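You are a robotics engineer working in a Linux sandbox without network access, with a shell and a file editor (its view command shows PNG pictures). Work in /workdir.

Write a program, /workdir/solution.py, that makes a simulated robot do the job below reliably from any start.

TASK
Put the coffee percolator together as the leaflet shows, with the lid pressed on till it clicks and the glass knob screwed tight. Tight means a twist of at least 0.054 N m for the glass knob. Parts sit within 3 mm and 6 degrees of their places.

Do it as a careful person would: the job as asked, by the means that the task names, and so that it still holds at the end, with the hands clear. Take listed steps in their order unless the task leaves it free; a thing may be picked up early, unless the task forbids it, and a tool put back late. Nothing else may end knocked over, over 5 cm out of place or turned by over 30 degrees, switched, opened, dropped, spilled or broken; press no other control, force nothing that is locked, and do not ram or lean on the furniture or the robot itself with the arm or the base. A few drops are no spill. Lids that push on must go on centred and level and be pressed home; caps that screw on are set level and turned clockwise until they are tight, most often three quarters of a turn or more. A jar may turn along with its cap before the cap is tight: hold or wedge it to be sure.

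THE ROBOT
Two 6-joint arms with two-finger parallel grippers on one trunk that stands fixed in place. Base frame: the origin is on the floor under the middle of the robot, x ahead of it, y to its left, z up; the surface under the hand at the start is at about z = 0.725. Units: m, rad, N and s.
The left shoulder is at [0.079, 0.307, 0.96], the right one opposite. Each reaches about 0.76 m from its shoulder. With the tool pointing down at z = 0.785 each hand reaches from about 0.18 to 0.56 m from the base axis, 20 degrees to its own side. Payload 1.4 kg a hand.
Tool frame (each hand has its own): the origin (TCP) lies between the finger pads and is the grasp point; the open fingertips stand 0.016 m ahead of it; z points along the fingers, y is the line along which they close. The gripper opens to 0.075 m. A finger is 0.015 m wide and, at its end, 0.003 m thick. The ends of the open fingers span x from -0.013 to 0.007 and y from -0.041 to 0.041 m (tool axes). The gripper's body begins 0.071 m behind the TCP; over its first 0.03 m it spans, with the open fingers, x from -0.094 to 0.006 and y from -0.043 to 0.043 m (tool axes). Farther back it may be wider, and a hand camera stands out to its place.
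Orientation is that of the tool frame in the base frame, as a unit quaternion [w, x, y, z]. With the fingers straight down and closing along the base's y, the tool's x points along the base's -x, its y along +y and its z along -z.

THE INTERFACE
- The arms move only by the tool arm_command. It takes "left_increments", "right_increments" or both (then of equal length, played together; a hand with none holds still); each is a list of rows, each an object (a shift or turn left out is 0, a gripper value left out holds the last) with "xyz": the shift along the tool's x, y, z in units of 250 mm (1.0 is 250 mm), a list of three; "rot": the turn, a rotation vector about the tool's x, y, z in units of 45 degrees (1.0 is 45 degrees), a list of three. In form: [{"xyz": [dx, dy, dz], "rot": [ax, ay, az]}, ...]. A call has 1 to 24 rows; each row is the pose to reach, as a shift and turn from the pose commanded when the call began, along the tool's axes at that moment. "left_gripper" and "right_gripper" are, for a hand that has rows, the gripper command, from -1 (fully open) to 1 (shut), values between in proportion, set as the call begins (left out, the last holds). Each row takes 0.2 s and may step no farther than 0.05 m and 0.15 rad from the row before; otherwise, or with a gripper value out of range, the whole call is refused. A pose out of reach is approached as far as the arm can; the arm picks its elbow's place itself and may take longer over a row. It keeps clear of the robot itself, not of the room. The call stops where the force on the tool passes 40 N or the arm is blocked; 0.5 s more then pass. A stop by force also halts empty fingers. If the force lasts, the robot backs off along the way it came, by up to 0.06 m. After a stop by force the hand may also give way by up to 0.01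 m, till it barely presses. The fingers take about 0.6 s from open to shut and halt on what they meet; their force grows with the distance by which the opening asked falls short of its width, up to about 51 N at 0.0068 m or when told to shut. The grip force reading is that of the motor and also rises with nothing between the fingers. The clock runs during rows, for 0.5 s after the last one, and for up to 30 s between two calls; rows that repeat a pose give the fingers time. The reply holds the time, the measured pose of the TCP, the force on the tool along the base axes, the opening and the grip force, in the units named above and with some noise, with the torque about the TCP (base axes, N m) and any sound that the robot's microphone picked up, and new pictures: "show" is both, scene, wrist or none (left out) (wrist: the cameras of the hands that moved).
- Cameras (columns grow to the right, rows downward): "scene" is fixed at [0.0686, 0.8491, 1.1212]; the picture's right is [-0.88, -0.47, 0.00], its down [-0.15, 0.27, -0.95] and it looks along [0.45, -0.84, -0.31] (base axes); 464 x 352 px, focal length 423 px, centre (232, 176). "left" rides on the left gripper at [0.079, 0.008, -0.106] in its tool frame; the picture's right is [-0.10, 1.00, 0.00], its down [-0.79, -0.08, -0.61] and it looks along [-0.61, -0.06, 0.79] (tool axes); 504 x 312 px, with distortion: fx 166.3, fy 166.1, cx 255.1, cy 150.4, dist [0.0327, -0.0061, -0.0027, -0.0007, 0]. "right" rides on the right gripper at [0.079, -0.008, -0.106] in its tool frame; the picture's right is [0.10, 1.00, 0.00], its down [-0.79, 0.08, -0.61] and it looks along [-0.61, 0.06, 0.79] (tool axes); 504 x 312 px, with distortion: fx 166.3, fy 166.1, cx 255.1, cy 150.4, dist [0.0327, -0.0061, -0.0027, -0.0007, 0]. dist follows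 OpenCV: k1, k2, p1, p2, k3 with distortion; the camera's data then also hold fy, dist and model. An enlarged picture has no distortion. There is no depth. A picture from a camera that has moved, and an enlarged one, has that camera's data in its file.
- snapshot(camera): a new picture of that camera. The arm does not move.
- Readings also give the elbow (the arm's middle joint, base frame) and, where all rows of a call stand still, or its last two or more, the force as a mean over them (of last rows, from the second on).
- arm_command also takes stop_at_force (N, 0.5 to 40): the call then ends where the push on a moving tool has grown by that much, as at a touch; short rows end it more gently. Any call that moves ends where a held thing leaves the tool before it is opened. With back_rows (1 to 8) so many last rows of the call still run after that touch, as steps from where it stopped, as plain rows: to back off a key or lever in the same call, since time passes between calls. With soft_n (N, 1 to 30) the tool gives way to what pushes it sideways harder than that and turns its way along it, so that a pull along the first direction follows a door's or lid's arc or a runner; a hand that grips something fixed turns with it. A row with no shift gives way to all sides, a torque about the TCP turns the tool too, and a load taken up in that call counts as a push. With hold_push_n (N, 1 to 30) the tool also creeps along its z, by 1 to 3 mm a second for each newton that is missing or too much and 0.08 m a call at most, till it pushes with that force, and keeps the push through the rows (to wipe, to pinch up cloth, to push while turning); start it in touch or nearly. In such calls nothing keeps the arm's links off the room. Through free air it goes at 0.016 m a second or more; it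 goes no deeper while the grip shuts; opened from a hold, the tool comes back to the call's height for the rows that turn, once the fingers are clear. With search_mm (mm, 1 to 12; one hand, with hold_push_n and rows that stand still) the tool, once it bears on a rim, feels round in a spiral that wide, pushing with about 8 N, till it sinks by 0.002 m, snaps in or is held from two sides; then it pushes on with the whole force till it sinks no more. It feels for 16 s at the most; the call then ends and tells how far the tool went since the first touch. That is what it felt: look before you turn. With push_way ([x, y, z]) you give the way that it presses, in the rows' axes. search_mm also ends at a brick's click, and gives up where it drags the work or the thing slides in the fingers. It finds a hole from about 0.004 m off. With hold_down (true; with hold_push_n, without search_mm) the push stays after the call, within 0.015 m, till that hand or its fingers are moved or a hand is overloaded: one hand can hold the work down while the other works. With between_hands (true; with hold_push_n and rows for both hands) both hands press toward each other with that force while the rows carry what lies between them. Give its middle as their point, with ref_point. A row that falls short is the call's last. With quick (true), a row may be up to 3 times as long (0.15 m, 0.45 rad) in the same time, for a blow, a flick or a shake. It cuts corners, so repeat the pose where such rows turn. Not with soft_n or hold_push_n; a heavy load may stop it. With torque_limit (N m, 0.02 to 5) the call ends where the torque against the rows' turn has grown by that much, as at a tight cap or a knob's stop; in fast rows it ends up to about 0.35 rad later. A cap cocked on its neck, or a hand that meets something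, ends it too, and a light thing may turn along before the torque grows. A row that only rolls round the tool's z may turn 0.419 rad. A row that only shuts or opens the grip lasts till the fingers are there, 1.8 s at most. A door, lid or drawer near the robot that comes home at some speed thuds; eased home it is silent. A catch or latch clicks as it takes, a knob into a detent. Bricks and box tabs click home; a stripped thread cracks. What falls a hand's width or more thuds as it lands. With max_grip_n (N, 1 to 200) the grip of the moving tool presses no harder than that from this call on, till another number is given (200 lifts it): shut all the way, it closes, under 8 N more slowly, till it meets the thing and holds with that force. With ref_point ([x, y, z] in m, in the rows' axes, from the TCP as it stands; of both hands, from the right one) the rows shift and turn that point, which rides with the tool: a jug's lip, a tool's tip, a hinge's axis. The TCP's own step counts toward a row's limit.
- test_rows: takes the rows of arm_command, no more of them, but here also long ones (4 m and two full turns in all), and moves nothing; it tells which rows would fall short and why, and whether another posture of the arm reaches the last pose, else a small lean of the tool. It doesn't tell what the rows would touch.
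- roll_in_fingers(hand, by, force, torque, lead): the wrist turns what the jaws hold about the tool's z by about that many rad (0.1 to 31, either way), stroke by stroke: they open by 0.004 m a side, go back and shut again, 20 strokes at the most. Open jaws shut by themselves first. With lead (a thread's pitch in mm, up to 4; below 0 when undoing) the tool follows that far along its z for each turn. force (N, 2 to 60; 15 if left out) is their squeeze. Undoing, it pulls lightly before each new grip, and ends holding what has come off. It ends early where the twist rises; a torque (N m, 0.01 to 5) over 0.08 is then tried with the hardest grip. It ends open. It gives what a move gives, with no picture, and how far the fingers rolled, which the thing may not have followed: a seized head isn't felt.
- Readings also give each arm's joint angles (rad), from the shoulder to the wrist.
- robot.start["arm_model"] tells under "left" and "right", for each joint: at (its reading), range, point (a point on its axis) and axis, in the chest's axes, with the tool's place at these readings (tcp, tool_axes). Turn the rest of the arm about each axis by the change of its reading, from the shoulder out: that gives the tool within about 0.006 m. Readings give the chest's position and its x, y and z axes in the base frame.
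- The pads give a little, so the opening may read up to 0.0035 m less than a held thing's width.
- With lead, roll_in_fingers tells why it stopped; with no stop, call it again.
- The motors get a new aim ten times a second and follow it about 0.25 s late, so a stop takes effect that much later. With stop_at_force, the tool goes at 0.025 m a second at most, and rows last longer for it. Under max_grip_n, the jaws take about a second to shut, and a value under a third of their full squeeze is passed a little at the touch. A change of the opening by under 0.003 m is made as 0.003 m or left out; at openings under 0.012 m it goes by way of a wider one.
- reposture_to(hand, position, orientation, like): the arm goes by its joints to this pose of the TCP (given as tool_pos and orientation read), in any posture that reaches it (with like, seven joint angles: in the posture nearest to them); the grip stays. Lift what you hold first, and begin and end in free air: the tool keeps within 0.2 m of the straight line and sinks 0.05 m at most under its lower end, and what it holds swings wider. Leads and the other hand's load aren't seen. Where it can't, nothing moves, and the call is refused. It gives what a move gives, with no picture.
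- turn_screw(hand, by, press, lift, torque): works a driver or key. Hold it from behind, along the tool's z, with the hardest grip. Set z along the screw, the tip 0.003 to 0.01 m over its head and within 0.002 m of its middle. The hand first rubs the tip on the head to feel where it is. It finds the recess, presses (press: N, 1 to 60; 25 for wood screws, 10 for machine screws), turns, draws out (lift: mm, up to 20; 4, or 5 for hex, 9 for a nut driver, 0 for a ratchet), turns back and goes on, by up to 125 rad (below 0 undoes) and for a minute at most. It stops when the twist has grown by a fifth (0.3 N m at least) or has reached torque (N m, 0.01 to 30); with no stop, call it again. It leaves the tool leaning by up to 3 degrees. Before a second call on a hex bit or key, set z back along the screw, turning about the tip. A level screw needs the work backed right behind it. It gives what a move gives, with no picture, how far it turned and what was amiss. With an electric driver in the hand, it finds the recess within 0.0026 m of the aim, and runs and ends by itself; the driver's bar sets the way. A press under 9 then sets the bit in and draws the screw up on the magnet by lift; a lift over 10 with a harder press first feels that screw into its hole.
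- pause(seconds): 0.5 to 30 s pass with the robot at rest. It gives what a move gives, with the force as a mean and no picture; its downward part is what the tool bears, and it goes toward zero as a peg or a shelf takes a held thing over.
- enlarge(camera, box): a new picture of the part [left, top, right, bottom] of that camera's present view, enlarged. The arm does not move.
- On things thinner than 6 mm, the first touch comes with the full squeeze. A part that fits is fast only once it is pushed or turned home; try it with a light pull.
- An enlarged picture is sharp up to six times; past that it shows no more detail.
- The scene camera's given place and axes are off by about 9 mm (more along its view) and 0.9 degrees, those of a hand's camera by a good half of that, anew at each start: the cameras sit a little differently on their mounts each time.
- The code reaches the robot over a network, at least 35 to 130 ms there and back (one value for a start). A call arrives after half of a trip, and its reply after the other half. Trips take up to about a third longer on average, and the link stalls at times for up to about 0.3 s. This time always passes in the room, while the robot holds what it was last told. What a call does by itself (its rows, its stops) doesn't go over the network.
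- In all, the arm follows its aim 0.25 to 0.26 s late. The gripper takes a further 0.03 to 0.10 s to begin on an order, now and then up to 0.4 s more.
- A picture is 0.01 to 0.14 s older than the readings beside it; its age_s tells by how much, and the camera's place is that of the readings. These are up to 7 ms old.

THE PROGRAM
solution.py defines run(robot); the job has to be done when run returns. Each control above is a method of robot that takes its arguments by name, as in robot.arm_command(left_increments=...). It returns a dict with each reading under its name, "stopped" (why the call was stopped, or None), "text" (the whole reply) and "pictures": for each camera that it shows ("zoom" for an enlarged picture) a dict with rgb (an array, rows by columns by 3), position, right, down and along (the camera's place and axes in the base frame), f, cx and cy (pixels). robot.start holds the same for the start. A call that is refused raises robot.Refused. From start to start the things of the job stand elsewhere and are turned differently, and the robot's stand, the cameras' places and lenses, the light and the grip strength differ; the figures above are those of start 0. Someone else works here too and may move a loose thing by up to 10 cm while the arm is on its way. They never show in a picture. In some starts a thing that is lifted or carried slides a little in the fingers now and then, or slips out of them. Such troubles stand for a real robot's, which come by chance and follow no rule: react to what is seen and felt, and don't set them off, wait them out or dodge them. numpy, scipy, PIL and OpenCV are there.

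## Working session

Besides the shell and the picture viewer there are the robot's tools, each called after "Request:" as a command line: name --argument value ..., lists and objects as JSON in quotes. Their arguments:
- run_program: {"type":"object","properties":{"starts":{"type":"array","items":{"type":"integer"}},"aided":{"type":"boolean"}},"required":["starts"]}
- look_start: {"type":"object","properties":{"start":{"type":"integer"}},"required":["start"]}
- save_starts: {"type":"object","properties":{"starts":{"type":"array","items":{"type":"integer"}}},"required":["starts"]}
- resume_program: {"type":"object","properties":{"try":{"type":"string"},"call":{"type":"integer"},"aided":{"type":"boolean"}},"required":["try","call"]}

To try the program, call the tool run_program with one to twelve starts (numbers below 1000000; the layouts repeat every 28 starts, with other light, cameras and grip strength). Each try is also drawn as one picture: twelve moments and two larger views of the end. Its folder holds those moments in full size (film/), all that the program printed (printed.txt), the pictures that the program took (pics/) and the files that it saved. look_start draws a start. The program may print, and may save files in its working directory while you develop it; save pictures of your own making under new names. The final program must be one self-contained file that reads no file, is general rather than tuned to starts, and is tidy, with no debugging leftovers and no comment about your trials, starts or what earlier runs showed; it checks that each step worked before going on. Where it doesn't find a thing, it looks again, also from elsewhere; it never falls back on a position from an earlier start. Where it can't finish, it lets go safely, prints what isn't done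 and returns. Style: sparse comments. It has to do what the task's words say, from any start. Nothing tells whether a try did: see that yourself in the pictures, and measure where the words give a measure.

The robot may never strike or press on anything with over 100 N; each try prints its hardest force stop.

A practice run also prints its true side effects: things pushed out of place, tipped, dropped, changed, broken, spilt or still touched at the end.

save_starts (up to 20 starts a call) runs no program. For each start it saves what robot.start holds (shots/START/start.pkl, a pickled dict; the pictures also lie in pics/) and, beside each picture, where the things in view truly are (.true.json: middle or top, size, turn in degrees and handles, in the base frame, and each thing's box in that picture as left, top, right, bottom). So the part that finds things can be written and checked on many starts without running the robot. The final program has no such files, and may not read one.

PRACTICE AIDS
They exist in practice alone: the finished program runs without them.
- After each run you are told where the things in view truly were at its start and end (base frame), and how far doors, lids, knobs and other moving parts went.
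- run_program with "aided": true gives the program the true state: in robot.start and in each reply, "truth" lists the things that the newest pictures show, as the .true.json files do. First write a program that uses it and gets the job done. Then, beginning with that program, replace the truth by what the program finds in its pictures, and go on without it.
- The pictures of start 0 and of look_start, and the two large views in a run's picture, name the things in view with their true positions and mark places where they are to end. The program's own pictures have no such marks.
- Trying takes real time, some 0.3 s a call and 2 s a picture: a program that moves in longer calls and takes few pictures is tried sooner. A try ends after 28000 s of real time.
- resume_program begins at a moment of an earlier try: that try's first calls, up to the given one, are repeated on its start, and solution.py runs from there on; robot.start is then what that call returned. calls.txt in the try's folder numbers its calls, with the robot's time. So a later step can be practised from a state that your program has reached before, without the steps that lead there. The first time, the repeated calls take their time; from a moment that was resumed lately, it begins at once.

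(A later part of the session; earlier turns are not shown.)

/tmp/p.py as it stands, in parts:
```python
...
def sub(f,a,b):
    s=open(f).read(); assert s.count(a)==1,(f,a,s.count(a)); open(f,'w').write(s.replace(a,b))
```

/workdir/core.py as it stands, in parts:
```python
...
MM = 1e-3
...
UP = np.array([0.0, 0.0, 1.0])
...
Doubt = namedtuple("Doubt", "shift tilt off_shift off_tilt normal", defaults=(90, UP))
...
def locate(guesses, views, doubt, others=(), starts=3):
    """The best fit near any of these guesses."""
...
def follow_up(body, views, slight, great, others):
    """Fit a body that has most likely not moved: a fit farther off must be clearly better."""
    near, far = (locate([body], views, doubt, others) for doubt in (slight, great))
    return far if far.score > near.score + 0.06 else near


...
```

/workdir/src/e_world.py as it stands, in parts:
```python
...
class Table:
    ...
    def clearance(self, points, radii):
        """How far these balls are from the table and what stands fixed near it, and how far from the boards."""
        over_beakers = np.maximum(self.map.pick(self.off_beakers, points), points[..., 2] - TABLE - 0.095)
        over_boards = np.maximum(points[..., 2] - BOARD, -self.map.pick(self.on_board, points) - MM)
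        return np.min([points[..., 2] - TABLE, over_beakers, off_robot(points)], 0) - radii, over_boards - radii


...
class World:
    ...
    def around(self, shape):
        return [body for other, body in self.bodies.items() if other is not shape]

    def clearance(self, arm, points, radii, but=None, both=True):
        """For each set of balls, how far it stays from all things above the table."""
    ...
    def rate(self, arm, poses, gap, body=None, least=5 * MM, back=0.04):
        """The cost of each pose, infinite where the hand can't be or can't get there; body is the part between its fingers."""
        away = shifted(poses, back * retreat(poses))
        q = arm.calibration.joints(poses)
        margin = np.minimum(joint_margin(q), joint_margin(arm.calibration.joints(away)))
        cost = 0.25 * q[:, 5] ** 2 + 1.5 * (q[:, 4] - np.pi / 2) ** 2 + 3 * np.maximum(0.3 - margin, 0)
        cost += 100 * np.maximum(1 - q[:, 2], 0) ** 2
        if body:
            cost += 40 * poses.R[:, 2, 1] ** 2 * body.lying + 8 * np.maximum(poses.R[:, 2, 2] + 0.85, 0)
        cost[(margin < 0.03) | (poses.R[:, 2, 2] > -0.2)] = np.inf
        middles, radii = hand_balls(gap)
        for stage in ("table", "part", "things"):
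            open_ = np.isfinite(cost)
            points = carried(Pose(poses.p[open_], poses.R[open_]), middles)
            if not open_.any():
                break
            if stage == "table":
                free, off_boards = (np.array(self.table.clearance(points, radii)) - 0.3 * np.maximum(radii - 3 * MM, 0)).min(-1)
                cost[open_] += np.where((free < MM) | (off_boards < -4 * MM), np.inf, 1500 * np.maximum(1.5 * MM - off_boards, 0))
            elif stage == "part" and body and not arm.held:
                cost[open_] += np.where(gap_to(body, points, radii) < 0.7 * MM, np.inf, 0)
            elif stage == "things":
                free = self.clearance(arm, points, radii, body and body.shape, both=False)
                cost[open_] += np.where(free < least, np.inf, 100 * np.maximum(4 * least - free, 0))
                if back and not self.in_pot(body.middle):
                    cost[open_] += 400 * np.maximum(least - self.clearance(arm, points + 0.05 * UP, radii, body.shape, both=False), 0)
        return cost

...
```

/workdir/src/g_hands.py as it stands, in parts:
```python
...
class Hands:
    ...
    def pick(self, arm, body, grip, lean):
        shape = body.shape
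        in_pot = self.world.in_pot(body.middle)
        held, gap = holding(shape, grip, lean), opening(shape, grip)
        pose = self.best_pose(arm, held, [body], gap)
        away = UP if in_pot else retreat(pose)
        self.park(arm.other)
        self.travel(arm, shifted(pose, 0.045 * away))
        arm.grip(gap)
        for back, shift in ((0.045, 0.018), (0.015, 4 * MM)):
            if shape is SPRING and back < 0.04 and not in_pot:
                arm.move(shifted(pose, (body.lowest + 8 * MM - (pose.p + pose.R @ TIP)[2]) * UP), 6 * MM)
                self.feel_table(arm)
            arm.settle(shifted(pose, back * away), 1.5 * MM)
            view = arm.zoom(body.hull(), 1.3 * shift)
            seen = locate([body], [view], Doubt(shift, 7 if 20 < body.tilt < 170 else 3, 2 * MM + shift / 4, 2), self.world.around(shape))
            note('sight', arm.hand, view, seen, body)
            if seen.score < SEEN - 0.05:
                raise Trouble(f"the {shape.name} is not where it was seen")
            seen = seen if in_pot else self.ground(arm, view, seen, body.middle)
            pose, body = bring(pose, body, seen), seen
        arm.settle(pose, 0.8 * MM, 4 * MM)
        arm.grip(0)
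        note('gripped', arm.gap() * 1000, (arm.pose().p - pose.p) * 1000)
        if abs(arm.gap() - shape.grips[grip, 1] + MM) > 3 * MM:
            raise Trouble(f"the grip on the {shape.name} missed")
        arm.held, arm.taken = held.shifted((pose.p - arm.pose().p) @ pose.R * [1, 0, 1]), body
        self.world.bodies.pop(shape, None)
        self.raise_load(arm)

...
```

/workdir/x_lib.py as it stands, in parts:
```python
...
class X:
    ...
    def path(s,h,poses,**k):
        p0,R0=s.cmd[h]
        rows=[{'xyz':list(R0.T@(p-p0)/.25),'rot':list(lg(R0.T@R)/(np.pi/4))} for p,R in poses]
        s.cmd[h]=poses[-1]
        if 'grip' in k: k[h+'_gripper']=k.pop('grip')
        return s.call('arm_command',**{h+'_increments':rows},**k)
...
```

```bash
cd /workdir && cat src/h_job.py src/i_run.py src/c2_parts.py
```

```text
# ---------------------------------------------------------------- assembly

class Job(Hands):
    def __init__(self, robot):
        super().__init__(robot)
        self.over_pot = False  # whether the part in work may have been left in the pot
        self.turned = 0.0
        self.tight = False

    def register(self, arm, also=(), shift=4 * MM, whole=False):
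        """A picture of the pot or of its mouth, which also tells exactly where this hand is beside the pot."""
        pot = self.world.pot
        rim = pot.at(POT.height) + 0.05 * level(np.arange(12) * np.pi / 6)
        view = arm.zoom(np.vstack([pot.hull() if whole else rim - 0.02 * UP, rim, pot.top, *also]), shift + 3 * MM)
        covers = self.world.around(POT) + ([self.left.load()] if self.left.held else [])
        seen = locate([pot], [view], Doubt(shift, 1 + 100 * shift if whole else 0.04, 0.4 * shift), covers)
        note('pot', arm.hand, view, seen, pot)
        if seen.score < 0.38:
            raise Trouble("the pot is not where it was seen")
        if arm is self.left:
            self.world.move_pot((seen.top - pot.top) * [1, 1, 0])
        R = swing(seen.axis, UP)
        arm.correct(Pose(self.world.pot.top - R @ seen.top, R))
        view.place()
        return view

    def both_views(self, also=(), afresh=False):
        """One picture from the working hand and one from the side."""
        if afresh:
            self.register(self.left, shift=0.02, whole=True)
            goal, _ = self.world.viewpoint(self.right, self.world.pot.at(0.15), 0.31, 64, POT, ahead=(14, 20), turned=0.15)
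            if norm(self.right.pose().p - goal.p) > 0.05:
                self.travel(self.right, goal)
                self.right.grip(OPEN)
            self.register(self.right, shift=0.02, whole=True)
        return [self.register(arm, also) for arm in self.arms]

    def find_stem(self, views):
        guess = self.world.bodies[STEM]
        covers = self.world.around(STEM) + ([self.left.load()] if self.left.held else [])
        stem = follow_up(guess, views, Doubt(0.8 * MM, 0.5, MM), Doubt(4 * MM, 3, MM), covers)
        note('stem', '', views, stem, guess)
        if stem.score > 0.35:
            self.world.bodies[STEM] = stem

    def measure(self, afresh=False):
        views = self.both_views([self.left.load().hull()], afresh)
        self.check_hold(self.left, views)
        if self.left.held.shape is SPRING or (self.left.held.shape in THREADED and self.height() > 0.162):
            self.find_stem(views)

    def height(self):
        return (self.left.load().p - self.world.pot.p)[2]

    def miss(self):
        """How far the held part's foot is to the side of the stem's tip or the pot's middle."""
        centre = self.world.bodies[STEM].top if self.left.held.shape in THREADED else self.world.pot.p
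        return (self.left.load().p - centre) * [1, 1, 0]

    def stage(self, shape):
        """Hold the part over the pot and measure it from two sides."""
        arm = self.left
        if not self.world.in_pot(arm.load().middle):
            arm.move_on()
        pose = self.best_pose(arm, arm.held, [self.world.seat(shape, STAGE[shape] - SEAT[shape])], arm.gap(), back=0)
        self.travel(arm, pose)
        self.over_pot = True
        self.measure(afresh=True)

    def centre(self, height, tolerance):
        arm = self.left
        foot = Body(arm.held.shape, arm.load().p - self.miss() + (height - self.height()) * UP)
        arm.settle(bring(arm.pose(), arm.load(), foot), tolerance, 8 * MM, arm.held.p)

    def aim(self, height, tolerance=0.7 * MM):
        """Centre the held part, upright and with its foot at this height, until the pictures agree."""
        arm = self.left
        for k in range(7):
            self.centre(height, 0.8 * tolerance)
            if arm.held.shape is STEM:
                self.register(arm, whole=True)
            else:
                self.measure()
            note('aim', self.miss()[:2] * 1000, (self.height() - height) * 1000, arm.load().tilt)
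            if norm(self.miss()) < tolerance + 0.1 * MM * k and abs(self.height() - height) < 2 * MM and arm.load().tilt < 2:
                return
        if norm(self.miss()) > 2.5 * MM:
            raise Trouble(f"the {arm.held.shape.name} could not be centred")

    def lower(self, height, step):
        """Go down step by step. Where the part meets something, ease off and return False."""
        arm = self.left
        start, drop = arm.pose(), self.height() - height
        for depth in np.linspace(0, drop, int(abs(drop) / step) + 2)[1:]:
            arm.move(shifted(start, -depth * UP), 3 * MM)
            lag = arm.pose().p - start.p + depth * UP
            if norm(lag) > 4.5 * MM:
                note('blocked', self.height() * 1000, lag * 1000, arm.reading('ft_force'))
                arm.move(shifted(arm.pose(), (abs(lag[2]) + MM) * UP), 3 * MM)
                return False
        return True

    def enter(self, over, inside, limit):
        """Aim at one height and go down to another, until the part is seen to have got below the limit."""
        arm = self.left
        for _ in range(4):
            self.aim(over)
            self.lower(inside, 6 * MM)
            self.measure()
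            note('entered', self.height() * 1000, self.miss()[:2] * 1000, arm.load().tilt)
            if self.height() < limit and norm(self.miss()) < 4.5 * MM and arm.load().tilt < (8 if arm.held.shape is SPRING else 4):
                return
            self.raise_load(arm)
            self.measure(afresh=True)
        raise Trouble(f"the {arm.held.shape.name} does not go in")

    def depth(self):
        """The lowest that the held part's foot can go while the opened fingers stay clear."""
        arm, shape = self.left, self.left.held.shape
        heights = SEAT[shape] + np.arange(0, 0.07, MM)
        middles, radii = hand_balls(arm.gap() + 0.009)
        points = carried(arm.pose(), middles) + (heights - self.height())[:, None, None] * UP
        walls = [self.world.pot] + [self.world.bodies[s] for s in self.world.fitted if s is BASKET]
        return heights[np.argmax(np.min([gap_to(body, points, radii) for body in walls], 0) > 2 * MM)]

    def stand_stem(self):
        """Hold the stem's base just over the well in the pot's floor, into which it settles when let go."""
        self.centre(STAGE[STEM], 2 * MM)
        for height, tolerance in ((0.08, 2 * MM), (0.02, 2 * MM), (SEAT[STEM] + 5 * MM, 0.5 * MM)):
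            if not self.lower(height, 8 * MM):
                return
            self.aim(height, tolerance)

    def thread(self):
        """Pass the held part over the stem's tip and down to its seat."""
        shape, tip = self.left.held.shape, SEAT[STEM] + STEM.height
        self.enter(tip + (7 if shape is SPRING else 5) * MM, tip - 13 * MM, tip - 8 * MM)
        depth = max(self.depth(), SEAT[shape] + 2 * MM)
        if self.lower(depth, 8 * MM) and shape is DISC:
            self.centre(depth, 0.7 * MM)

    def press_lid(self):
        arm = self.left
        self.enter(0.141, 0.133, 0.1362)
        arm.press(2)
        for force in (16, 21, 27):
            sound = str(arm.press(force, 14, self.bearing()).get("heard"))
            clicked = "snap" in sound or "click" in sound
            if clicked:
                break
        arm.press(2, 20, self.bearing())
        if not clicked:
            self.check_hold(arm)
            if self.height() > SEAT[LID] + 2 * MM:
                raise Trouble("the lid does not click")

    def bearing(self):
        """The way to push on the pot: the soft arm gives way outward, so the push leans inward."""
        return unit(-UP - 0.42 * level(heading("left", self.world.pot.p)))

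    def look_in_pot(self, shape):
        """The part as it lies at or over its seat, or None."""
        self.travel(self.left, self.world.viewpoint(self.left, self.world.pot.at(0.12), 0.21, 25, POT)[0])
        self.world.bodies.pop(shape, None)
        views = self.both_views([self.world.seat(shape).hull()], afresh=True)
        guesses = [self.world.seat(shape, over) for over in np.arange(0, STAGE[shape] - SEAT[shape], 8 * MM)[:1 if shape is STEM else 9]]
        body = locate(guesses, views, Doubt({STEM: 3, SPRING: 0.6}.get(shape, 1.5) * MM, 3, 3 * MM), self.world.around(shape))
        note('seated', '', views, body, guesses[0])
        if body.score < SEEN + 0.1:
            return None
        self.world.bodies[shape] = body
        if shape in THREADED:
            self.find_stem(views)
        return body

    def is_seated(self, body):
        aside, over, tilt = {STEM: (2.5, 3, 1.2), SPRING: (5, 15, 15)}.get(body.shape, (4.5, 4, 6))
        off = (body.middle - self.world.seat(body.shape).middle) / MM
        return norm(off[:2]) < aside and abs(off[2]) < over and body.tilt < tilt

    def install(self, shape, attempt):
        """Fit one part; where it ends askew in the pot, take it up and fit it again."""
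        if shape in self.world.fitted:
            return
        body = self.look_in_pot(shape) if self.over_pot or (attempt in (2, 4) and shape is not KNOB) else None
        for _ in range(4):
            self.over_pot = False
            if body and self.is_seated(body):
                return self.record(shape)
            if body:
                self.pick(self.left, body, 0, 20)
            else:
                self.fetch(shape, 1 + attempt)
            self.stage(shape)
            if shape is KNOB:
                self.enter(0.167, 0.159, 0.1618)
                return self.record(shape)
            if shape is LID:
                self.press_lid()
                self.record(shape)
                self.left.held = None
                return self.withdraw(self.left, self.left.pose())
            self.stand_stem() if shape is STEM else self.thread()
            note('foot', (self.left.load().p - self.world.pot.p) * 1000)
            self.release(self.left)
            body = self.look_in_pot(shape)
            if not body:
                raise Trouble(f"the {shape.name} is not to be seen in the pot")
        raise Trouble(f"the {shape.name} is not in its place")

    def record(self, shape):
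        world = self.world
        world.fitted.append(shape)
        self.over_pot = False
        if shape is LID:
            world.bodies = {s: body for s, body in world.bodies.items() if s not in world.fitted}
            world.bodies[POT] = Body(COVERED, world.pot.p)
        elif shape is not STEM:
            world.bodies[shape] = world.seat(shape)

    def stroke_start(self):
        """The pose in which the handiest clockwise stroke on the knob begins."""
        knob = self.world.seat(KNOB, 2 * MM)
        poses = poses_for(holding(KNOB, 0, 20), knob, 6)
        cost = self.world.rate(self.left, poses, 0.045, knob, back=0)
        start = np.argmin(np.sum([np.roll(cost, k) for k in range(11)], 0))
        return Pose(poses.p[start], poses.R[start])

    def twist(self, degrees, step, **options):
        """Turn the gripped knob clockwise. Returns whether the torque stopped it."""
        arm, start = self.left, self.left.pose()
        path = [arm.calibration.joints(compose(about(self.world.pot.p, -np.radians(a) * UP), start))
                for a in np.linspace(0, degrees, int(degrees / step) + 1)[1:]]
        stopped = arm.command(arm.rows(path + path[-1:]), **options)["stopped"]
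        self.turned -= np.degrees(rotvec(arm.pose().R @ start.R.T)[2])
        note('twist', self.turned, stopped and stopped[:40], arm.gap(), arm.reading('ft_force'), arm.reading('moment'))
        if stopped and "torque" not in stopped:
            raise Trouble("the hand was stopped on the knob")
        return bool(stopped)

    def stroke(self):
        """Grip the knob, bear down on it to hold the pot, and turn. Returns whether it is tight."""
        arm = self.left
        arm.grip(0.046)
        arm.move(self.stroke_start())
        self.register(arm)
        arm.settle(self.stroke_start(), 0.8 * MM)
        arm.grip(0, 30)
        if abs(arm.gap() - 0.03) > 3 * MM:
            if arm.gap() < 0.02:
                self.world.fitted.remove(KNOB)
            raise Trouble("the grip on the knob missed")
        arm.move(shifted(arm.pose(), 5 * MM * self.bearing()))
        if not self.twist(60, 6, torque_limit=TORQUE):
            return False
        # A stop by torque springs back a little, so the last turn is a plain one, in which the pot slips.
        self.twist(10, 2)
        self.rig.call("pause", seconds=1.5)
        note('proof', arm.reading('moment'))
        return arm.reading("moment")[2] > TORQUE

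    def screw_knob(self, attempt):
        arm = self.left
        self.install(KNOB, attempt)
        note('=====', 'screw')
        if arm.held:
            arm.held = None
            arm.press(3)
            self.twist(30, 6)
        else:
            self.travel(arm, shifted(self.stroke_start(), 0.04 * UP))
            self.register(arm, shift=0.02, whole=True)
        self.tight = any(self.stroke() for _ in range(20))
        if not self.tight:
            raise Trouble("the knob does not get tight")

    def persist(self, step, *arguments):
        """Try a step until it works, taking stock after each failure."""
        for attempt in range(6):
            try:
                if attempt:
                    self.empty_hands()
                    self.look_around()
                return step(*arguments, attempt)
            except Exception as trouble:
                note('TROUBLE', trouble)
                last = trouble
        raise last

    def assemble(self):
        self.calibrate()
        for shape in PARTS[:-1]:
            note('=====', shape.name)
            self.persist(self.install, shape)
            note('fitted', shape)
        note('=====', 'knob')
        self.persist(self.screw_knob)

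    def stand_back(self):
        """Set down what is still held, or else just let it go, and bring both hands clear."""
        with suppress(Exception):
            self.empty_hands()
        for arm in self.arms:
            with suppress(Exception):
                if arm.held:
                    arm.touch_down()
                    self.release(arm)
                self.park(arm)
            with suppress(Exception):
                arm.grip(OPEN)

    def undone(self):
        steps = [f"fitting the {shape.name}" for shape in PARTS if shape not in self.world.fitted]
        return steps + ["screwing the knob tight"] * (not self.tight)


def run(robot):
    job = Job(robot)
    try:
        job.assemble()
    except Exception as trouble:
        print(f"Stopped: {trouble}. Not done: {', '.join(job.undone())}.")
    else:
        print("The percolator is put together: the lid is pressed home and the knob is tight.")
    job.stand_back()


# ---------------------------------------------------------------- the parts
# A grip is its height on the part, the width there, and how far it lies behind the fingertips; the first is best.

ENDWISE = -1  # in place of a height: the part is gripped by its two ends
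POT = Shape("pot", [(0, 0), (52.4, 0), (47.5, 132), (48.1, 132), (48.1, 135), (45.1, 135), (49.5, 5), (0, 5)],
            [(48.1, 135), (45.1, 135), (52.4, 0)], [(52.4, 2, 47.5, 130)])
COVERED = Shape("pot", [(0, 0), (52.4, 0), (47.5, 132), (49.5, 134.3), (49.5, 136.3), (15.9, 148), (15.9, 161), (11.5, 161),
                        (11.5, 146), (0, 146)],
                [(49.5, 136.3), (15.9, 161), (11.5, 161), (15.9, 148), (52.4, 0)], [(52.4, 2, 47.5, 125), (15.9, 149, 15.9, 160)])
HANDLE = MM * np.array([(66, 121), (79, 118), (88, 104), (87, 85), (87, 67), (86, 50)])
SPOUT = MM * np.array([(-57, 45), (-64, 66), (-70, 88), (-77, 109), (-86, 126)])
STEM = Shape("pump stem", [(0, 0), (24, 0), (24, 1.5), (4.4, 11), (4.4, 58), (8.5, 58), (8.5, 60), (4.4, 60), (4.4, 139),
                           (3.3, 142), (0, 142)],
             [(24.1, 1), (8.5, 59.8), (2.3, 142)], [(4.45, 13, 4.45, 56), (4.45, 62, 4.45, 138)],
             [(126, 9, 10), (85, 9, 5), (110, 9, 3), (42, 9, 7), (1, 48, 7)])
SPRING = Shape("spring", [(5.6, 0), (7.1, 0), (7.1, 16), (5.6, 16)],
               [(7.1, 15), (5.6, 15), (7.1, 0.5)], [(7.1, 1, 7.1, 15)], [(12.5, 15, 4), (8, 15, 3), (8, 15, 1.5), (ENDWISE, 16.5, 3)],
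               blur=0.3, texture=4, underside=[(7.1, 1), (5.6, 1), (7.1, 15.5)])
BASKET = Shape("basket", [(5, 0), (31, 0), (33.9, 2.7), (34.9, 38), (35.9, 38), (35.9, 40), (33.2, 40), (32, 3), (7.5, 3),
                          (7.5, 34), (6.6, 37), (5, 37)],
               [(35.9, 40), (33.2, 40), (33.9, 2.7), (6.6, 37), (5, 37)], [(33.9, 4, 34.9, 37)], [(27, 15, 8)])
DISC = Shape("filter disc", [(9.4, 0), (28.4, 0), (28.4, 2.4), (12.3, 2.4), (12.3, 11), (9.4, 11)],
             [(28.4, 1.9), (12.3, 2.4), (12.3, 11), (9.4, 11)], [(12.3, 3, 12.3, 10)], [(8.5, 25, 2), (9.5, 25, 2)])
PLATE = Shape("spreader plate", [(5.2, 0), (31, 0), (31, 5), (37.4, 5), (37.4, 6.9), (8.9, 6.9), (8.9, 18), (6.5, 18), (5.2, 16.4)],
              [(37.4, 6.9), (8.9, 18), (5.2, 16.4), (8.9, 6.9)], [(8.9, 8, 8.9, 17)], [(14, 18, 3), (15, 18, 3)])
LID = Shape("lid", [(11.5, 18), (42, 6), (42, 0), (44.5, 0), (44.5, 6.3), (49.5, 6.3), (49.5, 8.3), (15.9, 20), (15.9, 33), (11.5, 33)],
            [(49.5, 8.3), (15.9, 33), (11.5, 33), (15.9, 20)], [(15.9, 21, 15.9, 32)], [(28, 32, 4), (29, 32, 4)])
KNOB = Shape("glass knob", [(0, 0), (10, 0), (10, 7), (15.4, 7), (15.3, 20), (11.5, 28), (5, 31), (0, 31)],
             [(10.1, 7), (15.2, 7), (11.4, 27.8)],
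             [(10.4, 1, 10.4, 6.5), (15.2, 8, 15.1, 20), (15.1, 20, 11.4, 27.8), (11.4, 27.8, 4.8, 31)],
             [(16, 31, 6), (15, 31, 5), (ENDWISE, 31, 5)], blur=0.5, clear=True,
             underside=[(10.2, 0.3), (15.2, 7), (11.4, 27.8), (4.8, 31)])
PARTS = (STEM, SPRING, BASKET, DISC, PLATE, LID, KNOB)
THREADED = (SPRING, BASKET, DISC, PLATE)
SEEN = 0.42  # the least score of a fit that counts as the part
TORQUE = 0.1  # N m, well over the 0.054 that counts as tight

# The height of each part's foot over the pot's foot once it is in place.
SEAT = {STEM: 4 * MM, SPRING: 65 * MM, BASKET: 81 * MM, DISC: 84 * MM, PLATE: 115 * MM, LID: 128 * MM, KNOB: 154 * MM}
# The same, where the part waits to be measured before it goes in.
STAGE = {STEM: 143 * MM, SPRING: 160 * MM, BASKET: 170 * MM, DISC: 170 * MM, PLATE: 172 * MM, LID: 165 * MM, KNOB: 180 * MM}
# The tilts (degrees) at which a part can come to rest.
RESTS = {STEM: (0, 98), SPRING: (0, 90), KNOB: (0, 52, 90, 116, 156, 180)}
# How many degrees off a part may be when it is put down.
SLACK = {SPRING: 15, KNOB: 10}
```

```bash
cd /workdir && cat src/d_arm.py src/c1_fit.py
```

```text
# ---------------------------------------------------------------- motion

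OPEN = 0.075


class Arm:
    """One arm, moved in true poses."""

    def __init__(self, rig, hand):
        self.rig, self.hand = rig, hand
        self.lens = rig.reply["pictures"][hand]
        self.bias = STILL  # from the readings to the tool's pose as the latest picture gives it
        self.calibration = Calibration(hand, compose(invert(self.read()), camera_pose(self.lens)))
        self.held = None  # a body in the tool frame
        self.taken = None  # the same where it was picked up

    @property
    def other(self):
        return next(arm for arm in self.rig.arms.values() if arm is not self)

    def reading(self, name):
        return self.rig.reply[f"{self.hand}_{name}"]

    def read(self):
        w, x, y, z = self.reading("orientation")
        return compose(Pose(np.array(self.reading("tool_pos"), float), Rotation.from_quat([x, y, z, w]).as_matrix()), self.bias)

    def pose(self):
        return self.calibration.true(self.read())

    def gap(self):
        return self.reading("finger_gap")

    def load(self):
        return self.held.moved(self.pose())

    def rows(self, path):
        """Rows that lead from the present reading through these joint angles."""
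        here = invert(self.read())
        steps = [compose(here, forward(self.hand, q)) for q in path]
        return [{"xyz": (s.p / 0.25).tolist(), "rot": (rotvec(s.R) / (np.pi / 4)).tolist()} for s in steps]

    def command(self, rows, **options):
        return self.rig.call("arm_command", **{f"{self.hand}_increments": rows}, **options)

    def follow(self, path):
        for k in range(0, len(path), 24):
            stopped = self.command(self.rows(path[k:k + 24]))["stopped"]
            if stopped:
                raise Trouble(stopped)
        short = compose(invert(self.read()), forward(self.hand, path[-1]))
        if norm(short.p) > 0.03 or norm(rotvec(short.R)) > 0.2:
            raise Trouble("the hand fell short")

    def joint_path(self, a, b, step=0.03):
        poses = [forward(self.hand, q) for q in np.linspace(a, b, 5)]
        rate = max(max(norm(v.p - u.p) / step, norm(rotvec(u.R.T @ v.R)) / 0.11) for u, v in zip(poses, poses[1:]))
        return list(np.linspace(a, b, int(4 * rate) + 2)[1:])

    def move(self, goal, step=0.015):
        """Go in a straight line."""
        p, R = self.pose()
        spin = rotvec(R.T @ goal.R)
        n = int(max(norm(goal.p - p) / step, norm(spin) / 0.1)) + 1
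        poses = [Pose(p + (goal.p - p) * k / n, R @ turn(spin * k / n)) for k in range(1, n + 1)]
        self.follow([self.calibration.joints(pose) for pose in poses])

    def settle(self, goal, tolerance=0.5 * MM, step=0.015, point=np.zeros(3)):
        """Bring this point of the tool to its goal. The joints stick and slip, so small errors are taken by halves."""
        for k in range(6):
            here = self.pose()
            miss, spin = carried(goal, point[None])[0] - carried(here, point[None])[0], rotvec(here.R.T @ goal.R)
            if norm(miss * [1, 1, 0.5]) < tolerance and norm(spin) < 0.02:
                return
            if k > 1 and norm(miss) > 6 * MM:
                self.move(shifted(here, -2 * miss))
                raise Trouble("the hand is held up")
            share = 1 if norm(miss) > 2.5 * MM else 0.55
            self.move(Pose(here.p + share * (goal.p - here.p), here.R @ turn(share * spin)), step)

    def press(self, force, rows=5, way=-UP):
        reply = self.command([{}] * rows, hold_push_n=force, push_way=(way @ self.pose().R).tolist())
        note('press', force, reply['stopped'], self.pose().p, self.reading('ft_force'), reply.get('heard'))
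        return reply

    def touch_down(self):
        """Sink gently until something bears the hand."""
        for rows in (20, 12, 12):
            before = self.pose().p[2]
            self.press(2, rows)
            if before - self.pose().p[2] < 0.55 * MM * rows:
                return

    def grip(self, gap, force=200):
        command = float(np.clip(1 - 2 * gap / OPEN, -1, 1))
        self.command([{}] * 6, **{f"{self.hand}_gripper": command}, max_grip_n=force)

    def view(self, picture):
        view = View(picture, self.calibration, self.gap())
        view.other_hand = self.other.pose(), self.other.gap()
        self.bias = STILL
        self.bias = compose(invert(self.read()), view.read)
        return view

    def snapshot(self):
        return self.view(self.rig.call("snapshot", camera=self.hand)["pictures"][self.hand])

    def zoom(self, points, room=0.0):
        """An enlarged picture that holds these points, with some room around them."""
        wide = View(self.lens, self.calibration, self.gap())
        wide.read = self.read()
        wide.place()
        points = np.atleast_2d(points)
        uv, pad = wide.project(points), room / abs(wide.pixel(points.mean(0)))
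        low, high = np.clip(uv.min(0) - pad, 0, wide.size), np.clip(uv.max(0) + pad, 0, wide.size)
        half = wide.size / 2 * np.clip(((high - low) / wide.size).max(), 1 / 6, 1)
        middle = np.clip((low + high) / 2, half, wide.size - half)
        box = [int(round(v)) for v in (*(middle - half), *(middle + half))]
        return self.view(self.rig.call("enlarge", camera=self.hand, box=box)["pictures"]["zoom"])

    def correct(self, motion):
        """Take up what was learnt about where the hand truly is."""
        self.calibration.local = compose(motion, self.calibration.local)

    def move_on(self):
        """Drop the corrections that held only at the last place of work."""
        self.calibration.local = STILL


class Rig:
    """The robot with its latest readings."""

    def __init__(self, robot):
        self.robot, self.reply = robot, robot.start
        self.arms = {hand: Arm(self, hand) for hand in HANDS}

    def call(self, name, **arguments):
        try:
            reply = getattr(self.robot, name)(**arguments)
        except self.robot.Refused as refusal:
            raise Trouble(str(refusal)) from refusal
        if "left_tool_pos" in reply:
            self.reply = reply
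        return reply

    def move_both(self, goals):
        for _ in range(4):
            paths = {arm: arm.joint_path(inverse(arm.hand, arm.read()), arm.calibration.joints(goal)) for arm, goal in goals.items()}
            n = max(len(path) for path in paths.values()) + 1
            rows = {f"{arm.hand}_increments": arm.rows((path + path[-1:] * n)[:min(n, 24)]) for arm, path in paths.items()}
            if self.call("arm_command", **rows)["stopped"]:
                raise Trouble("an arm was stopped on its way")
            if n <= 24:
                return


# Where the hands look from: reach, bearing away from the middle (degrees), height, pitch, roll.
SURVEY = [(0.22, 0, 0.95, -8, 0), (0.24, -30, 0.94, 10, 55), (0.36, -20, 0.94, -3, 0), (0.46, -8, 0.95, 16, -35),
          (0.40, 2, 1.00, 12, 0), (0.45, 12, 0.94, 12, 35), (0.35, 16, 0.94, -3, 0), (0.27, 18, 0.95, 20, -55)]
PARK = (0.24, 12, 0.98, 5, 0)


def survey_pose(hand, reach, bearing, height, pitch, roll):
    side = 1 if hand == "left" else -1
    way = np.radians(bearing) * side
    return Pose(SHOULDER[hand] * [1, 1, 0] + reach * level(way) + height * UP, tool_axes(way, pitch, roll * side))


# ---------------------------------------------------------------- fitting round parts to edges

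class Shape:
    """A solid of revolution (mm): its section, the circles that show as edges, the walls that show in outline."""
    GRAIN = 0.25 * MM
    PAD = 160

    def __init__(self, name, section, circles=(), walls=(), grips=(), blur=0.0, texture=0.0, clear=False, underside=()):
        self.name, self.blur, self.texture, self.clear = name, blur * MM, texture * MM, clear
        self.underside = MM * np.array(underside or circles)
        self.section, self.circles, self.walls, self.grips = (np.array(v, float) * MM for v in (section, circles, walls, grips))
        self.radius, self.height = self.section.max(0)
        air = np.ones((int(self.height / self.GRAIN) + 2 * self.PAD, int(self.radius / self.GRAIN) + self.PAD), np.uint8)
        cv2.fillPoly(air, [np.round(self.section / self.GRAIN + [0, self.PAD]).astype(np.int32)], 0)
        self.field = cv2.distanceTransform(air, cv2.DIST_L2, 5) * self.GRAIN

    def distance(self, local):
        """How far these points are from the solid: 0 inside, and too little beyond 40 mm."""
        r, z = np.hypot(local[..., 0], local[..., 1]) / self.GRAIN + 0.5, local[..., 2] / self.GRAIN + self.PAD + 0.5
        row, column = np.clip(z, 0, len(self.field) - 1), np.minimum(r, self.field.shape[1] - 1)
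        return self.field[row.astype(int), column.astype(int)] + 0.7 * self.GRAIN * np.hypot(z - row, r - column)

    def from_above(self, eye):
        """Whether this eye sees the upper edges; a clear shape then shows those inside it as well."""
        return eye[2] > 0.35 * self.clear * norm(eye)

    def edges(self, eye):
        """Points, tangents and outward nudges of all edges as seen from this point, in the shape's frame."""
        points, tangents, nudges = [], [], []
        for r, z in self.circles if self.from_above(eye) else self.underside:
            a = np.linspace(0, 2 * np.pi, int(12 + 1500 * r), endpoint=False)
            points.append(r * level(a) + z * UP)
            tangents.append(level(a + np.pi / 2))
            nudges.append(np.zeros((len(a), 3)))
        for r0, z0, r1, z1 in self.walls:
            c = (r0 + (r1 - r0) * (eye[2] - z0) / (z1 - z0)) / max(norm(eye[:2]), 1e-6)
            for side in (-1, 1) if abs(c) < 0.95 else ():
                out = level(np.arctan2(eye[1], eye[0]) + side * np.arccos(c))
                foot, top = r0 * out + z0 * UP, r1 * out + z1 * UP
                n = int(np.clip(norm(top - foot) / (2.5 * MM), 4, 24))
                points.append(foot + (top - foot) * ((np.arange(n) + 0.5) / n)[:, None])
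                tangents.append(np.tile(unit(top - foot), (n, 1)))
                nudges.append(np.tile(0.5 * MM * out, (n, 1)))
        return np.vstack(points), np.vstack(tangents), np.vstack(nudges)


class Body:
    """A shape at a place: p is the middle of its foot."""

    def __init__(self, shape, p, axis=UP, score=0.0):
        self.shape, self.p, self.axis, self.score = shape, np.array(p, float), unit(np.array(axis, float)), score
        self.R = swing(UP, self.axis)

    def at(self, height):
        return self.p + height * self.axis

    @property
    def middle(self):
        return self.at(self.shape.height / 2)

    @property
    def top(self):
        return self.at(self.shape.height)

    @property
    def tilt(self):
        return angle(self.axis, UP)

    @property
    def lying(self):
        return 45 < self.tilt < 135

    @property
    def lowest(self):
        r, z = self.shape.section.T
        return self.p[2] + (z * self.axis[2] - r * norm(self.axis[:2])).min()

    def moved(self, motion):
        return Body(self.shape, motion.p + motion.R @ self.p, motion.R @ self.axis, self.score)

    def shifted(self, by):
        return Body(self.shape, self.p + by, self.axis, self.score)

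    def set_on(self, z):
        return self.shifted((z - self.lowest) * UP)

    def distance(self, points):
        return self.shape.distance((points - self.p) @ self.R)

    def hull(self):
        ring = level(np.linspace(0, 2 * np.pi, 16, endpoint=False))
        return self.p + np.vstack([r * ring + z * UP for r, z in self.shape.section]) @ self.R.T

    def outline(self, view, others=()):
        """The edge points that this view can show, with their tangents."""
        eye = (view.p - self.p) @ self.R
        points, tangents, nudges = (v @ self.R.T for v in self.shape.edges(eye))
        points = points + self.p
        rays = (points + nudges)[:, None] + unit(view.p - points)[:, None] * np.arange(MM, 0.11, 0.6 * MM)[:, None]
        blocked = np.zeros(len(points), bool)
        for tool, gap in filter(None, [(view.tool, view.gap), view.other_hand]):
            blocked |= in_fingers((rays[:, ::3] - tool.p) @ tool.R, gap, 1.2 * MM).any(1)
        for body in (*others, self):
            if not body.shape.clear or (body is self and not self.shape.from_above(eye)):
                blocked |= (body.distance(rays) == 0).sum(1) > 1
        return points[~blocked], tangents[~blocked]


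def in_fingers(local, gap, room):
    x, y, z = local[..., 0], np.abs(local[..., 1]) - gap / 2, local[..., 2]
    far, near, thick = (np.interp(-z, -FINGER[:, 0], FINGER[:, k]) for k in (1, 2, 3))
    return (z < FINGER[0, 0] + room) & (x > far - room) & (x < near + room) & (y > -room) & (y < thick + room)


def normals(view, points, tangents):
    uv = view.project(points)
    along = unit(view.project(points + 1e-4 * tangents) - uv)
    return uv, along[:, ::-1] * [1, -1]


def directions(tones, sigma):
    """Edge directions as doubled angles, with a strength that levels off."""
    gx, gy = (cv2.Sobel(tones, cv2.CV_32F, dx, 1 - dx, scale=sigma / 8) for dx in (1, 0))
    xx, yy, xy = (gx * gx).mean(2), (gy * gy).mean(2), (gx * gy).mean(2)
    return np.dstack([xx - yy, 2 * xy]) / (xx + yy + 0.03 ** 2)[..., None]


def edge_field(view, sigma):
    return directions(view.tones(sigma), sigma)


def sweep(view, field, points, tangents, shifts):
    """How well the outline lies on edges after each shift."""
    keep = slice(None, None, len(points) // 130 + 1)
    points, tangents = points[keep], tangents[keep]
    n = normals(view, points, tangents)[1]
    doubled = np.c_[n[:, 0] ** 2 - n[:, 1] ** 2, 2 * n[:, 0] * n[:, 1]]
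    uv = view.project(points + shifts[:, None])
    return (sample(field, uv) * doubled).sum(2).mean(1)


def find_edges(view, points, tangents, reach, sigma, faint=False):
    """For each point: its normal, the offset (px) to the best edge along it, and that edge's strength.
    Faint edges count too if asked for, but then only where they run the right way."""
    uv, n = normals(view, points, tangents)
    step = sigma / 2
    s = np.arange(-int(reach / step) - 3, int(reach / step) + 4) * step
    tones = view.tones(0.8 * sigma)
    strips = [sample(tones, (uv + n[:, ::-1] * [t, -t] * sigma)[:, None] + n[:, None] * s[:, None]) for t in (-2, 0, 2)]
    strip, skew = sum(strips) / 3, ((strips[2] - strips[0])[:, 2:-2] ** 2).mean(2)
    slope = np.sqrt(((strip[:, 2:] - strip[:, :-2]) ** 2).mean(2))
    before, here, after = slope[:, :-2], slope[:, 1:-1], slope[:, 2:]
    strength = here ** 2 / (here ** 2 + (0.5 * skew + 0.013 ** 2 if faint else 0.03 ** 2)) * ((here >= before) & (here > after))
    s = s[2:-2]
    k = np.arange(len(uv)), (strength * here ** 0.2 * np.exp(-(s / reach) ** 2)).argmax(1)
    bend = np.minimum(2 * (before[k] - 2 * here[k] + after[k]), -1e-9)
    offset = s[k[1]] + step * np.clip((before[k] - after[k]) / bend, -0.5, 0.5)
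    return uv, n, offset, strength[k] * view.contains(uv, 3)


# How far a guess may be off: in a plane and out of it, each as a shift (m) and a tilt (degrees).
Doubt = namedtuple("Doubt", "shift tilt off_shift off_tilt normal", defaults=(90, UP))


def refine(body, views, doubt, reach=2 * MM, others=(), prior=None):
    """Pull a body onto the edges in the views."""
    prior = prior or body
    pivot = body.shape.height / 2
    for width in reach * np.array([1, 0.7, 0.45, 0.3, 0.15, 0, 0]):
        data, found, total = [], 0.0, 0
        for view in views:
            points, tangents = body.outline(view, others)
            pixel = view.pixel(body.middle)
            if len(points) < 8 or pixel <= 0:
                continue
            fine = max(1.0, body.shape.blur / pixel)
            span = max(width / pixel, 2.2 * fine)
            uv, n, offset, strength = find_edges(view, points, tangents, span, max(1.0, span / 5), body.shape.clear)
            motions = [*np.eye(3), *(np.cross(e, points - body.at(pivot)) for e in body.R.T[:2])]
            J = np.stack([((view.project(points + 1e-5 * m) - uv) * n).sum(1) / 1e-5 for m in motions], 1)
            data.append((J, offset, strength, span))
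            found += (strength * np.exp(-(offset / (1.5 * fine)) ** 2)).sum()
            total += max(view.contains(uv, 3).sum(), 0.6 * len(uv))
        if not data:
            return Body(body.shape, body.p, body.axis)
        across, hinge = np.outer(doubt.normal, doubt.normal), np.cross(doubt.normal, prior.axis) @ body.R[:, :2]
        stiffness = block_diag((np.eye(3) - across) / doubt.shift ** 2 + across / doubt.off_shift ** 2,
                               np.eye(2) / np.radians(doubt.tilt) ** 2 + np.outer(hinge, hinge) / np.radians(doubt.off_tilt) ** 2)
        off = np.r_[body.at(pivot) - prior.at(pivot), np.cross(prior.axis, body.axis) @ body.R[:, :2]]
        x = np.zeros(5)
        for _ in range(4):
            H, g = stiffness, -stiffness @ off
            for J, offset, strength, span in data:
                w = 0.3 * strength / ((0.3 * span) ** 2 + (offset - J @ x) ** 2)
                H, g = H + J.T @ (J * w[:, None]), g + J.T @ (w * offset)
            x = np.linalg.solve(H, g)
        axis = turn(body.R[:, :2] @ x[3:]) @ body.axis
        body = Body(body.shape, body.at(pivot) + x[:3] - pivot * axis, axis, found / total)
    return body


def peaks(scores, places, apart, count):
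    chosen = []
    for k in np.argsort(-scores)[:2000]:
        if not chosen or norm(places[chosen] - places[k]).min() > apart:
            chosen.append(k)
            if len(chosen) == count:
                break
    return chosen


def lattice(reach, step):
    axes = [np.arange(-int(r / step), int(r / step) + 1) * step for r in reach]
    return np.stack(np.meshgrid(*axes, indexing="ij"), -1).reshape(-1, 3)


def locate(guesses, views, doubt, others=(), starts=3):
    """The best fit near any of these guesses."""
    if guesses[0].shape.texture:
        views = [v.with_texture(guesses[0].shape.texture / v.pixel(guesses[0].middle)) for v in views]
    reach = 1.5 * np.array([doubt.shift, doubt.shift, doubt.off_shift])
    step = max(reach[0] / 12, 0.8 * MM)
    shifts = lattice(reach / [1, 1, 2], step) * [1, 1, 2] @ swing(UP, doubt.normal).T
    fields = [edge_field(v, np.clip(0.6 * step / v.pixel(guesses[0].middle), 1, 12)) for v in views]
    options = []
    for guess in guesses:
        outlines = [guess.outline(v, others) for v in views]
        scores = sum((sweep(v, f, *o, shifts) for v, f, o in zip(views, fields, outlines) if len(o[0]) > 8), 0 * shifts[:, 0])
        options += [(scores[k], guess, shifts[k]) for k in peaks(scores, shifts, 2.5 * step, starts)]
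    options.sort(key=lambda option: -option[0])
    fits = [refine(guess.shifted(shift), views, doubt, max(1.5 * step, guess.shape.radius / 12), others, guess)
            for _, guess, shift in options[:starts + len(guesses) // 4]]
    return max(fits, key=lambda body: body.score)


def follow_up(body, views, slight, great, others):
    """Fit a body that has most likely not moved: a fit farther off must be clearly better."""
    near, far = (locate([body], views, doubt, others) for doubt in (slight, great))
    return far if far.score > near.score + 0.06 else near
```

```bash
cd /workdir && cat /tmp/p.py; python3 - <<'E'
import sys; sys.path.insert(0,'/tmp')
from p import sub
sub('src/g_hands.py','''            seen = locate([body], [view], Doubt(shift, 7 if 20 < body.tilt < 170 else 3, 2 * MM + shift / 4, 2), self.world.around(shape))
''','''            doubt = Doubt(shift, 7 if 20 < body.tilt < 170 else 3, 2 * MM + shift / 4, 2)
            seen = follow_up(body, [view], doubt, doubt._replace(off_shift=2 * MM + 0.6 * shift), self.world.around(shape))
''')
sub('src/e_world.py','''                    cost[open_] += 400 * np.maximum(least - self.clearance(arm, points + 0.05 * UP, radii, body.shape, both=False), 0)
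''','''                    above = self.clearance(arm, points + 0.05 * UP, radii, body.shape, both=False)
                    cost[open_] += 400 * np.maximum(least - above, 0) + 150 * np.maximum(0.016 - np.minimum(free, above), 0)
''')
E
./build.sh; cat x_run.py x_full.py x_dev.py; cat nt.sh; cat x_p2.py
```

```text
import re
def sub(f,a,b):
    s=open(f).read(); assert s.count(a)==1,(f,a,s.count(a)); open(f,'w').write(s.replace(a,b))
from x_data import *
import core,os,traceback
import builtins
def print(*a,**k):
    with open('notes.txt','a') as f: builtins.print(*a,file=f)
core.print=print
N=[0]; T0=time.time(); ROBOT=[None]; JOB=[None]
SHORT={v:k for k,v in SH.items()}; SHORT[COVERED]='pot'
import copy as _cp
def pack(v):
    v=_cp.copy(v); v.smoothed={}; v.layers=None; v.calibration=None; return v
def views_of(path):
    f=open(path,'rb'); out=[]
    for _ in range(5000):
        try: e=pickle.load(f)
        except Exception: break
        out.append(e)
    return out
def fill(vs):
    vs=[_cp.copy(v) for v in vs]
    for v in vs: v.layers=log_tones(v.rgb); v.smoothed={}
    return vs
def note(*w):
    r=ROBOT[0]; head=f'[{r.n} {time.time()-T0:.0f}s]'; J=JOB[0]; os.makedirs('ov',exist_ok=True)
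    if len(w)>=5 and isinstance(w[3],Body):
        tag,hand,vs,b,g=w[:5]; vs=vs if isinstance(vs,list) else [vs]; N[0]+=1
        way=turn(UP*heading('left',b.p))
        if tag!='pot' or N[0]%4==0:
            with open('views.pkl','ab') as f: pickle.dump((N[0],r.n,tag,hand,[pack(v) for v in vs],b,g,J.world.around(b.shape),r.truth.get(NAMES[SHORT[b.shape]]),J.world.table.height(b.middle)),f)
        print(head,f'#{N[0]}',tag,hand,SHORT[b.shape],'sc %.2f'%b.score,'d',((b.middle-g.middle)@way*1000).round(1),'da %.1f'%angle(b.axis,g.axis),'tilt %.1f'%b.tilt,*w[5:])
        for k,v in enumerate(vs): cv2.imwrite(f'ov/{N[0]:03d}{"ab"[k]}_{tag}.jpg',draw(v,[b]))
    elif w[0]=='stock':
        T=J.world.table; im=np.clip((np.exp(T.tones)-20),0,255); im=(255*(im/255)**.7*(.4+.6*T.top[...,None])).astype(np.uint8)
        uv=lambda p:tuple(((p[:2]-T.map.low)/T.map.step).astype(int)[::-1].tolist())
        for s,b in J.world.bodies.items():
            cv2.circle(im,uv(b.p),int(s.radius/.002)+2,(255,0,0),1); cv2.line(im,uv(b.p),uv(b.top),(255,0,0))
        for f in J.world.fittings[:6]: cv2.circle(im,uv(J.world.pot.p+f[:3]),3,(0,0,255),1)
        N[0]+=1; cv2.imwrite(f'ov/{N[0]:03d}_stock.jpg',im[::-1,::-1,::-1])
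        print(head,f'#{N[0]} stock',*[f'{SHORT[s]} {b.middle[:2].round(3)}'+(' t%.0f'%b.tilt if b.tilt>20 else '') for s,b in J.world.bodies.items()])
    elif w[0]=='fitted':
        if r.truth: tell(SHORT[w[1]])
    elif w[0]=='TROUBLE':
        checkpoint(J,f'T{r.n}'); print(head,*w); (not isinstance(w[1],Trouble)) and print(traceback.format_exc())
    elif w[0]=='=====':
        print(head,*w); checkpoint(J,w[1].split()[-1])
    else: print(head,*[np.round(x,4) if isinstance(x,(float,np.ndarray)) else x for x in w])
core.note=note
def tell(n):
    r=ROBOT[0]; T=r.truth
    if NAMES[n] not in T: return
    a=T[NAMES[n]]; p=T[NAMES['pot']]
    print('   TRUTH',n,((np.array(a['centre'])-p['centre'])[:2]*1000-[3.6]*level(np.radians(p['yaw']))[:2]*-1).round(0),(np.array(a['foot_top_z'])-.725)*1000,'tilt',a['tilt'],'yaw',a['yaw'],'pot',p['centre'],p['yaw'],p['tilt'])
def begin(robot,limit=1500):
    ROBOT[0]=robot=Rec(robot,limit); JOB[0]=Job(robot); return robot,JOB[0]
import copyreg
def _shape(n): return getattr(core,n)
copyreg.pickle(Shape,lambda s:(_shape,(next(k for k,v in vars(core).items() if v is s),)))
def checkpoint(J,name,extra=None):
    r=J.rig.robot; J.rig.robot=None
    pickle.dump((J,extra),open(f'ck_{name}.pkl','wb')); J.rig.robot=r
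def restore(robot,path,limit=1500):
    ROBOT[0]=robot=Rec(robot,limit); J,extra=pickle.load(open(path,'rb')); J.rig.robot=robot; JOB[0]=J; return robot,J,extra

class Replay:
    Refused=type('Refused',(Exception,),{})
    def __init__(s,run,n): s.L=load(run); s.n=n; s.truth={}; s.start=s.L[0][2]
    def __getattr__(s,name):
        def f(**k):
            s.n+=1
            if s.n>=len(s.L) or s.L[s.n][0]!=name: raise KeyboardInterrupt((s.n,name))
            for t in s.L[s.n][2].get('truth') or []: s.truth[t['name']]=t
            return s.L[s.n][2]
        return f
def replay(run,ck,n,to='/tmp/rp'):
    run=os.path.abspath('/workdir/runs/'+run); os.makedirs(to,exist_ok=True); os.chdir(to); open('notes.txt','w')
    J,_=pickle.load(open(f'{run}/ck_{ck}.pkl','rb')); ROBOT[0]=J.rig.robot=Replay(run,n); JOB[0]=J; return J
from x_run import *
def run(robot):
    robot,J=begin(robot,3000)
    try: J.assemble(); builtins.print('done')
    except BaseException as e:
        print(traceback.format_exc()); builtins.print('FAILED',repr(e)[:150])
        if not isinstance(e,Exception): return
    J.stand_back()
    builtins.print('calls',robot.n,'troubles',open('notes.txt').read().count('TROUBLE'))
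import sys,pickle,time,signal; sys.path.insert(0,'/workdir')
import numpy as np
np.set_printoptions(precision=4,suppress=True,linewidth=200)
class Rec:
    """wraps the robot, logs all calls to log.pkl (appending)"""
    def __init__(s,robot,limit=900):
        def boom(*a): raise KeyboardInterrupt('WATCHDOG')
        signal.signal(signal.SIGALRM,boom); signal.setitimer(signal.ITIMER_REAL,limit,5)
        s.r=robot; s.start=robot.start; s.Refused=robot.Refused; s.f=open('log.pkl','wb'); s.n=0; s.truth={}; s.tag=''
        s.put('start',{},robot.start)
    def put(s,n,k,r):
        for t in r.get('truth') or []: s.truth[t['name']]=t
        pickle.dump((n,k,dict(r),s.tag),s.f); s.f.flush()
    def __getattr__(s,n):
        def f(**k):
            r=getattr(s.r,n)(**k); s.n+=1; s.put(n,k,r); return r
        return f
def load(run):
    f=open(run+'/log.pkl','rb'); L=[]
    while True:
        try: L.append(pickle.load(f))
        except Exception: return L
NAMES={'pot':'percolator pot','stem':'pump stem','spring':'basket spring','basket':'grounds basket','disc':'filter disc','plate':'spreader plate','lid':'percolator lid','knob':'glass knob'}
# usage: nt.sh run from to   (compact notes between two patterns)
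sed -n "/$2/,/$3/p" runs/$1/notes.txt | grep -v -E "#[0-9]+ pot .* sc 0.[6-9]" | sed -E 's/ +/ /g; s/\[ /[/g; s/ \]/]/g; s/([0-9]\.[0-9])[0-9]{3}/\1/g; s/^\[([0-9]+) [0-9]+s\]/\1/' | cut -c1-${W:-150}
from x_n1 import *
import sys
def setup(s):
    f=f'/tmp/w{s}.pkl'
    if os.path.exists(f): return pickle.load(open(f,'rb'))
    rig,vs=dataset(f'runs/007_start{s}'); sv=[v for v in vs if v.tag=='survey'][:16]
    core.note=lambda *a:None
    align_arms(sv,[rig.arms[h].calibration for h in HANDS])
    W=World(); W.table=Table(sv); L=find_leads(W,sv); W.find_handle(sv); rig.robot=None; rig.reply=load(f'runs/007_start{s}')[0][2]
    T=vs[-1].truth
    pickle.dump((rig,W,L,T),open(f,'wb')); return rig,W,L,T
def chain(rig,W,body):
    P=Planner(W,rig.arms)
    for _ in range(5):
        W.bodies[body.shape]=body; t=time.time()
        try: b,arm,grip,lean,place=P.plan(body)
        except Trouble as e: builtins.print('   ',e); return
        H=Hands.__new__(Hands); H.world=W
        pose=H.best_pose(arm,holding(b.shape,grip,lean),[b],opening(b.shape,grip)); q=arm.calibration.joints(pose)
        builtins.print('    %.0fs'%(time.time()-t),arm.hand,'grip',grip,'lean',lean,'pitch %.0f'%angle(pose.R[:,2],-UP),'q',q.round(2),'cost %.1f'%P.costs(arm,b)[grip,list(LEANS).index(lean)],place and (place.p.round(3),place.axis.round(2)))
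        if not place: return
        body=place
if __name__=='__main__':
    for a in sys.argv[1:]:
        s,n=a.split(':'); rig,W,L,T=setup(s); shape=SH[n]; lead=L[shape][0]
        builtins.print(a,lead.p.round(3),lead.axis.round(2),'%.2f'%lead.score,{k:T[n][k] for k in ('centre','yaw','tilt')},'edge',W.table.map.pick(W.table.on_board,lead.middle))
        if n=='spring': bs=[laid(shape,np.r_[lead.p[:2],TABLE],w) for w in np.radians([0,20,-20,90])]
        elif n=='knob': bs=[flipped(Body(shape,lead.p))]
        else: bs=[lead.set_on(W.table.rest(lead))]
        for b in bs: chain(rig,W,b)
```

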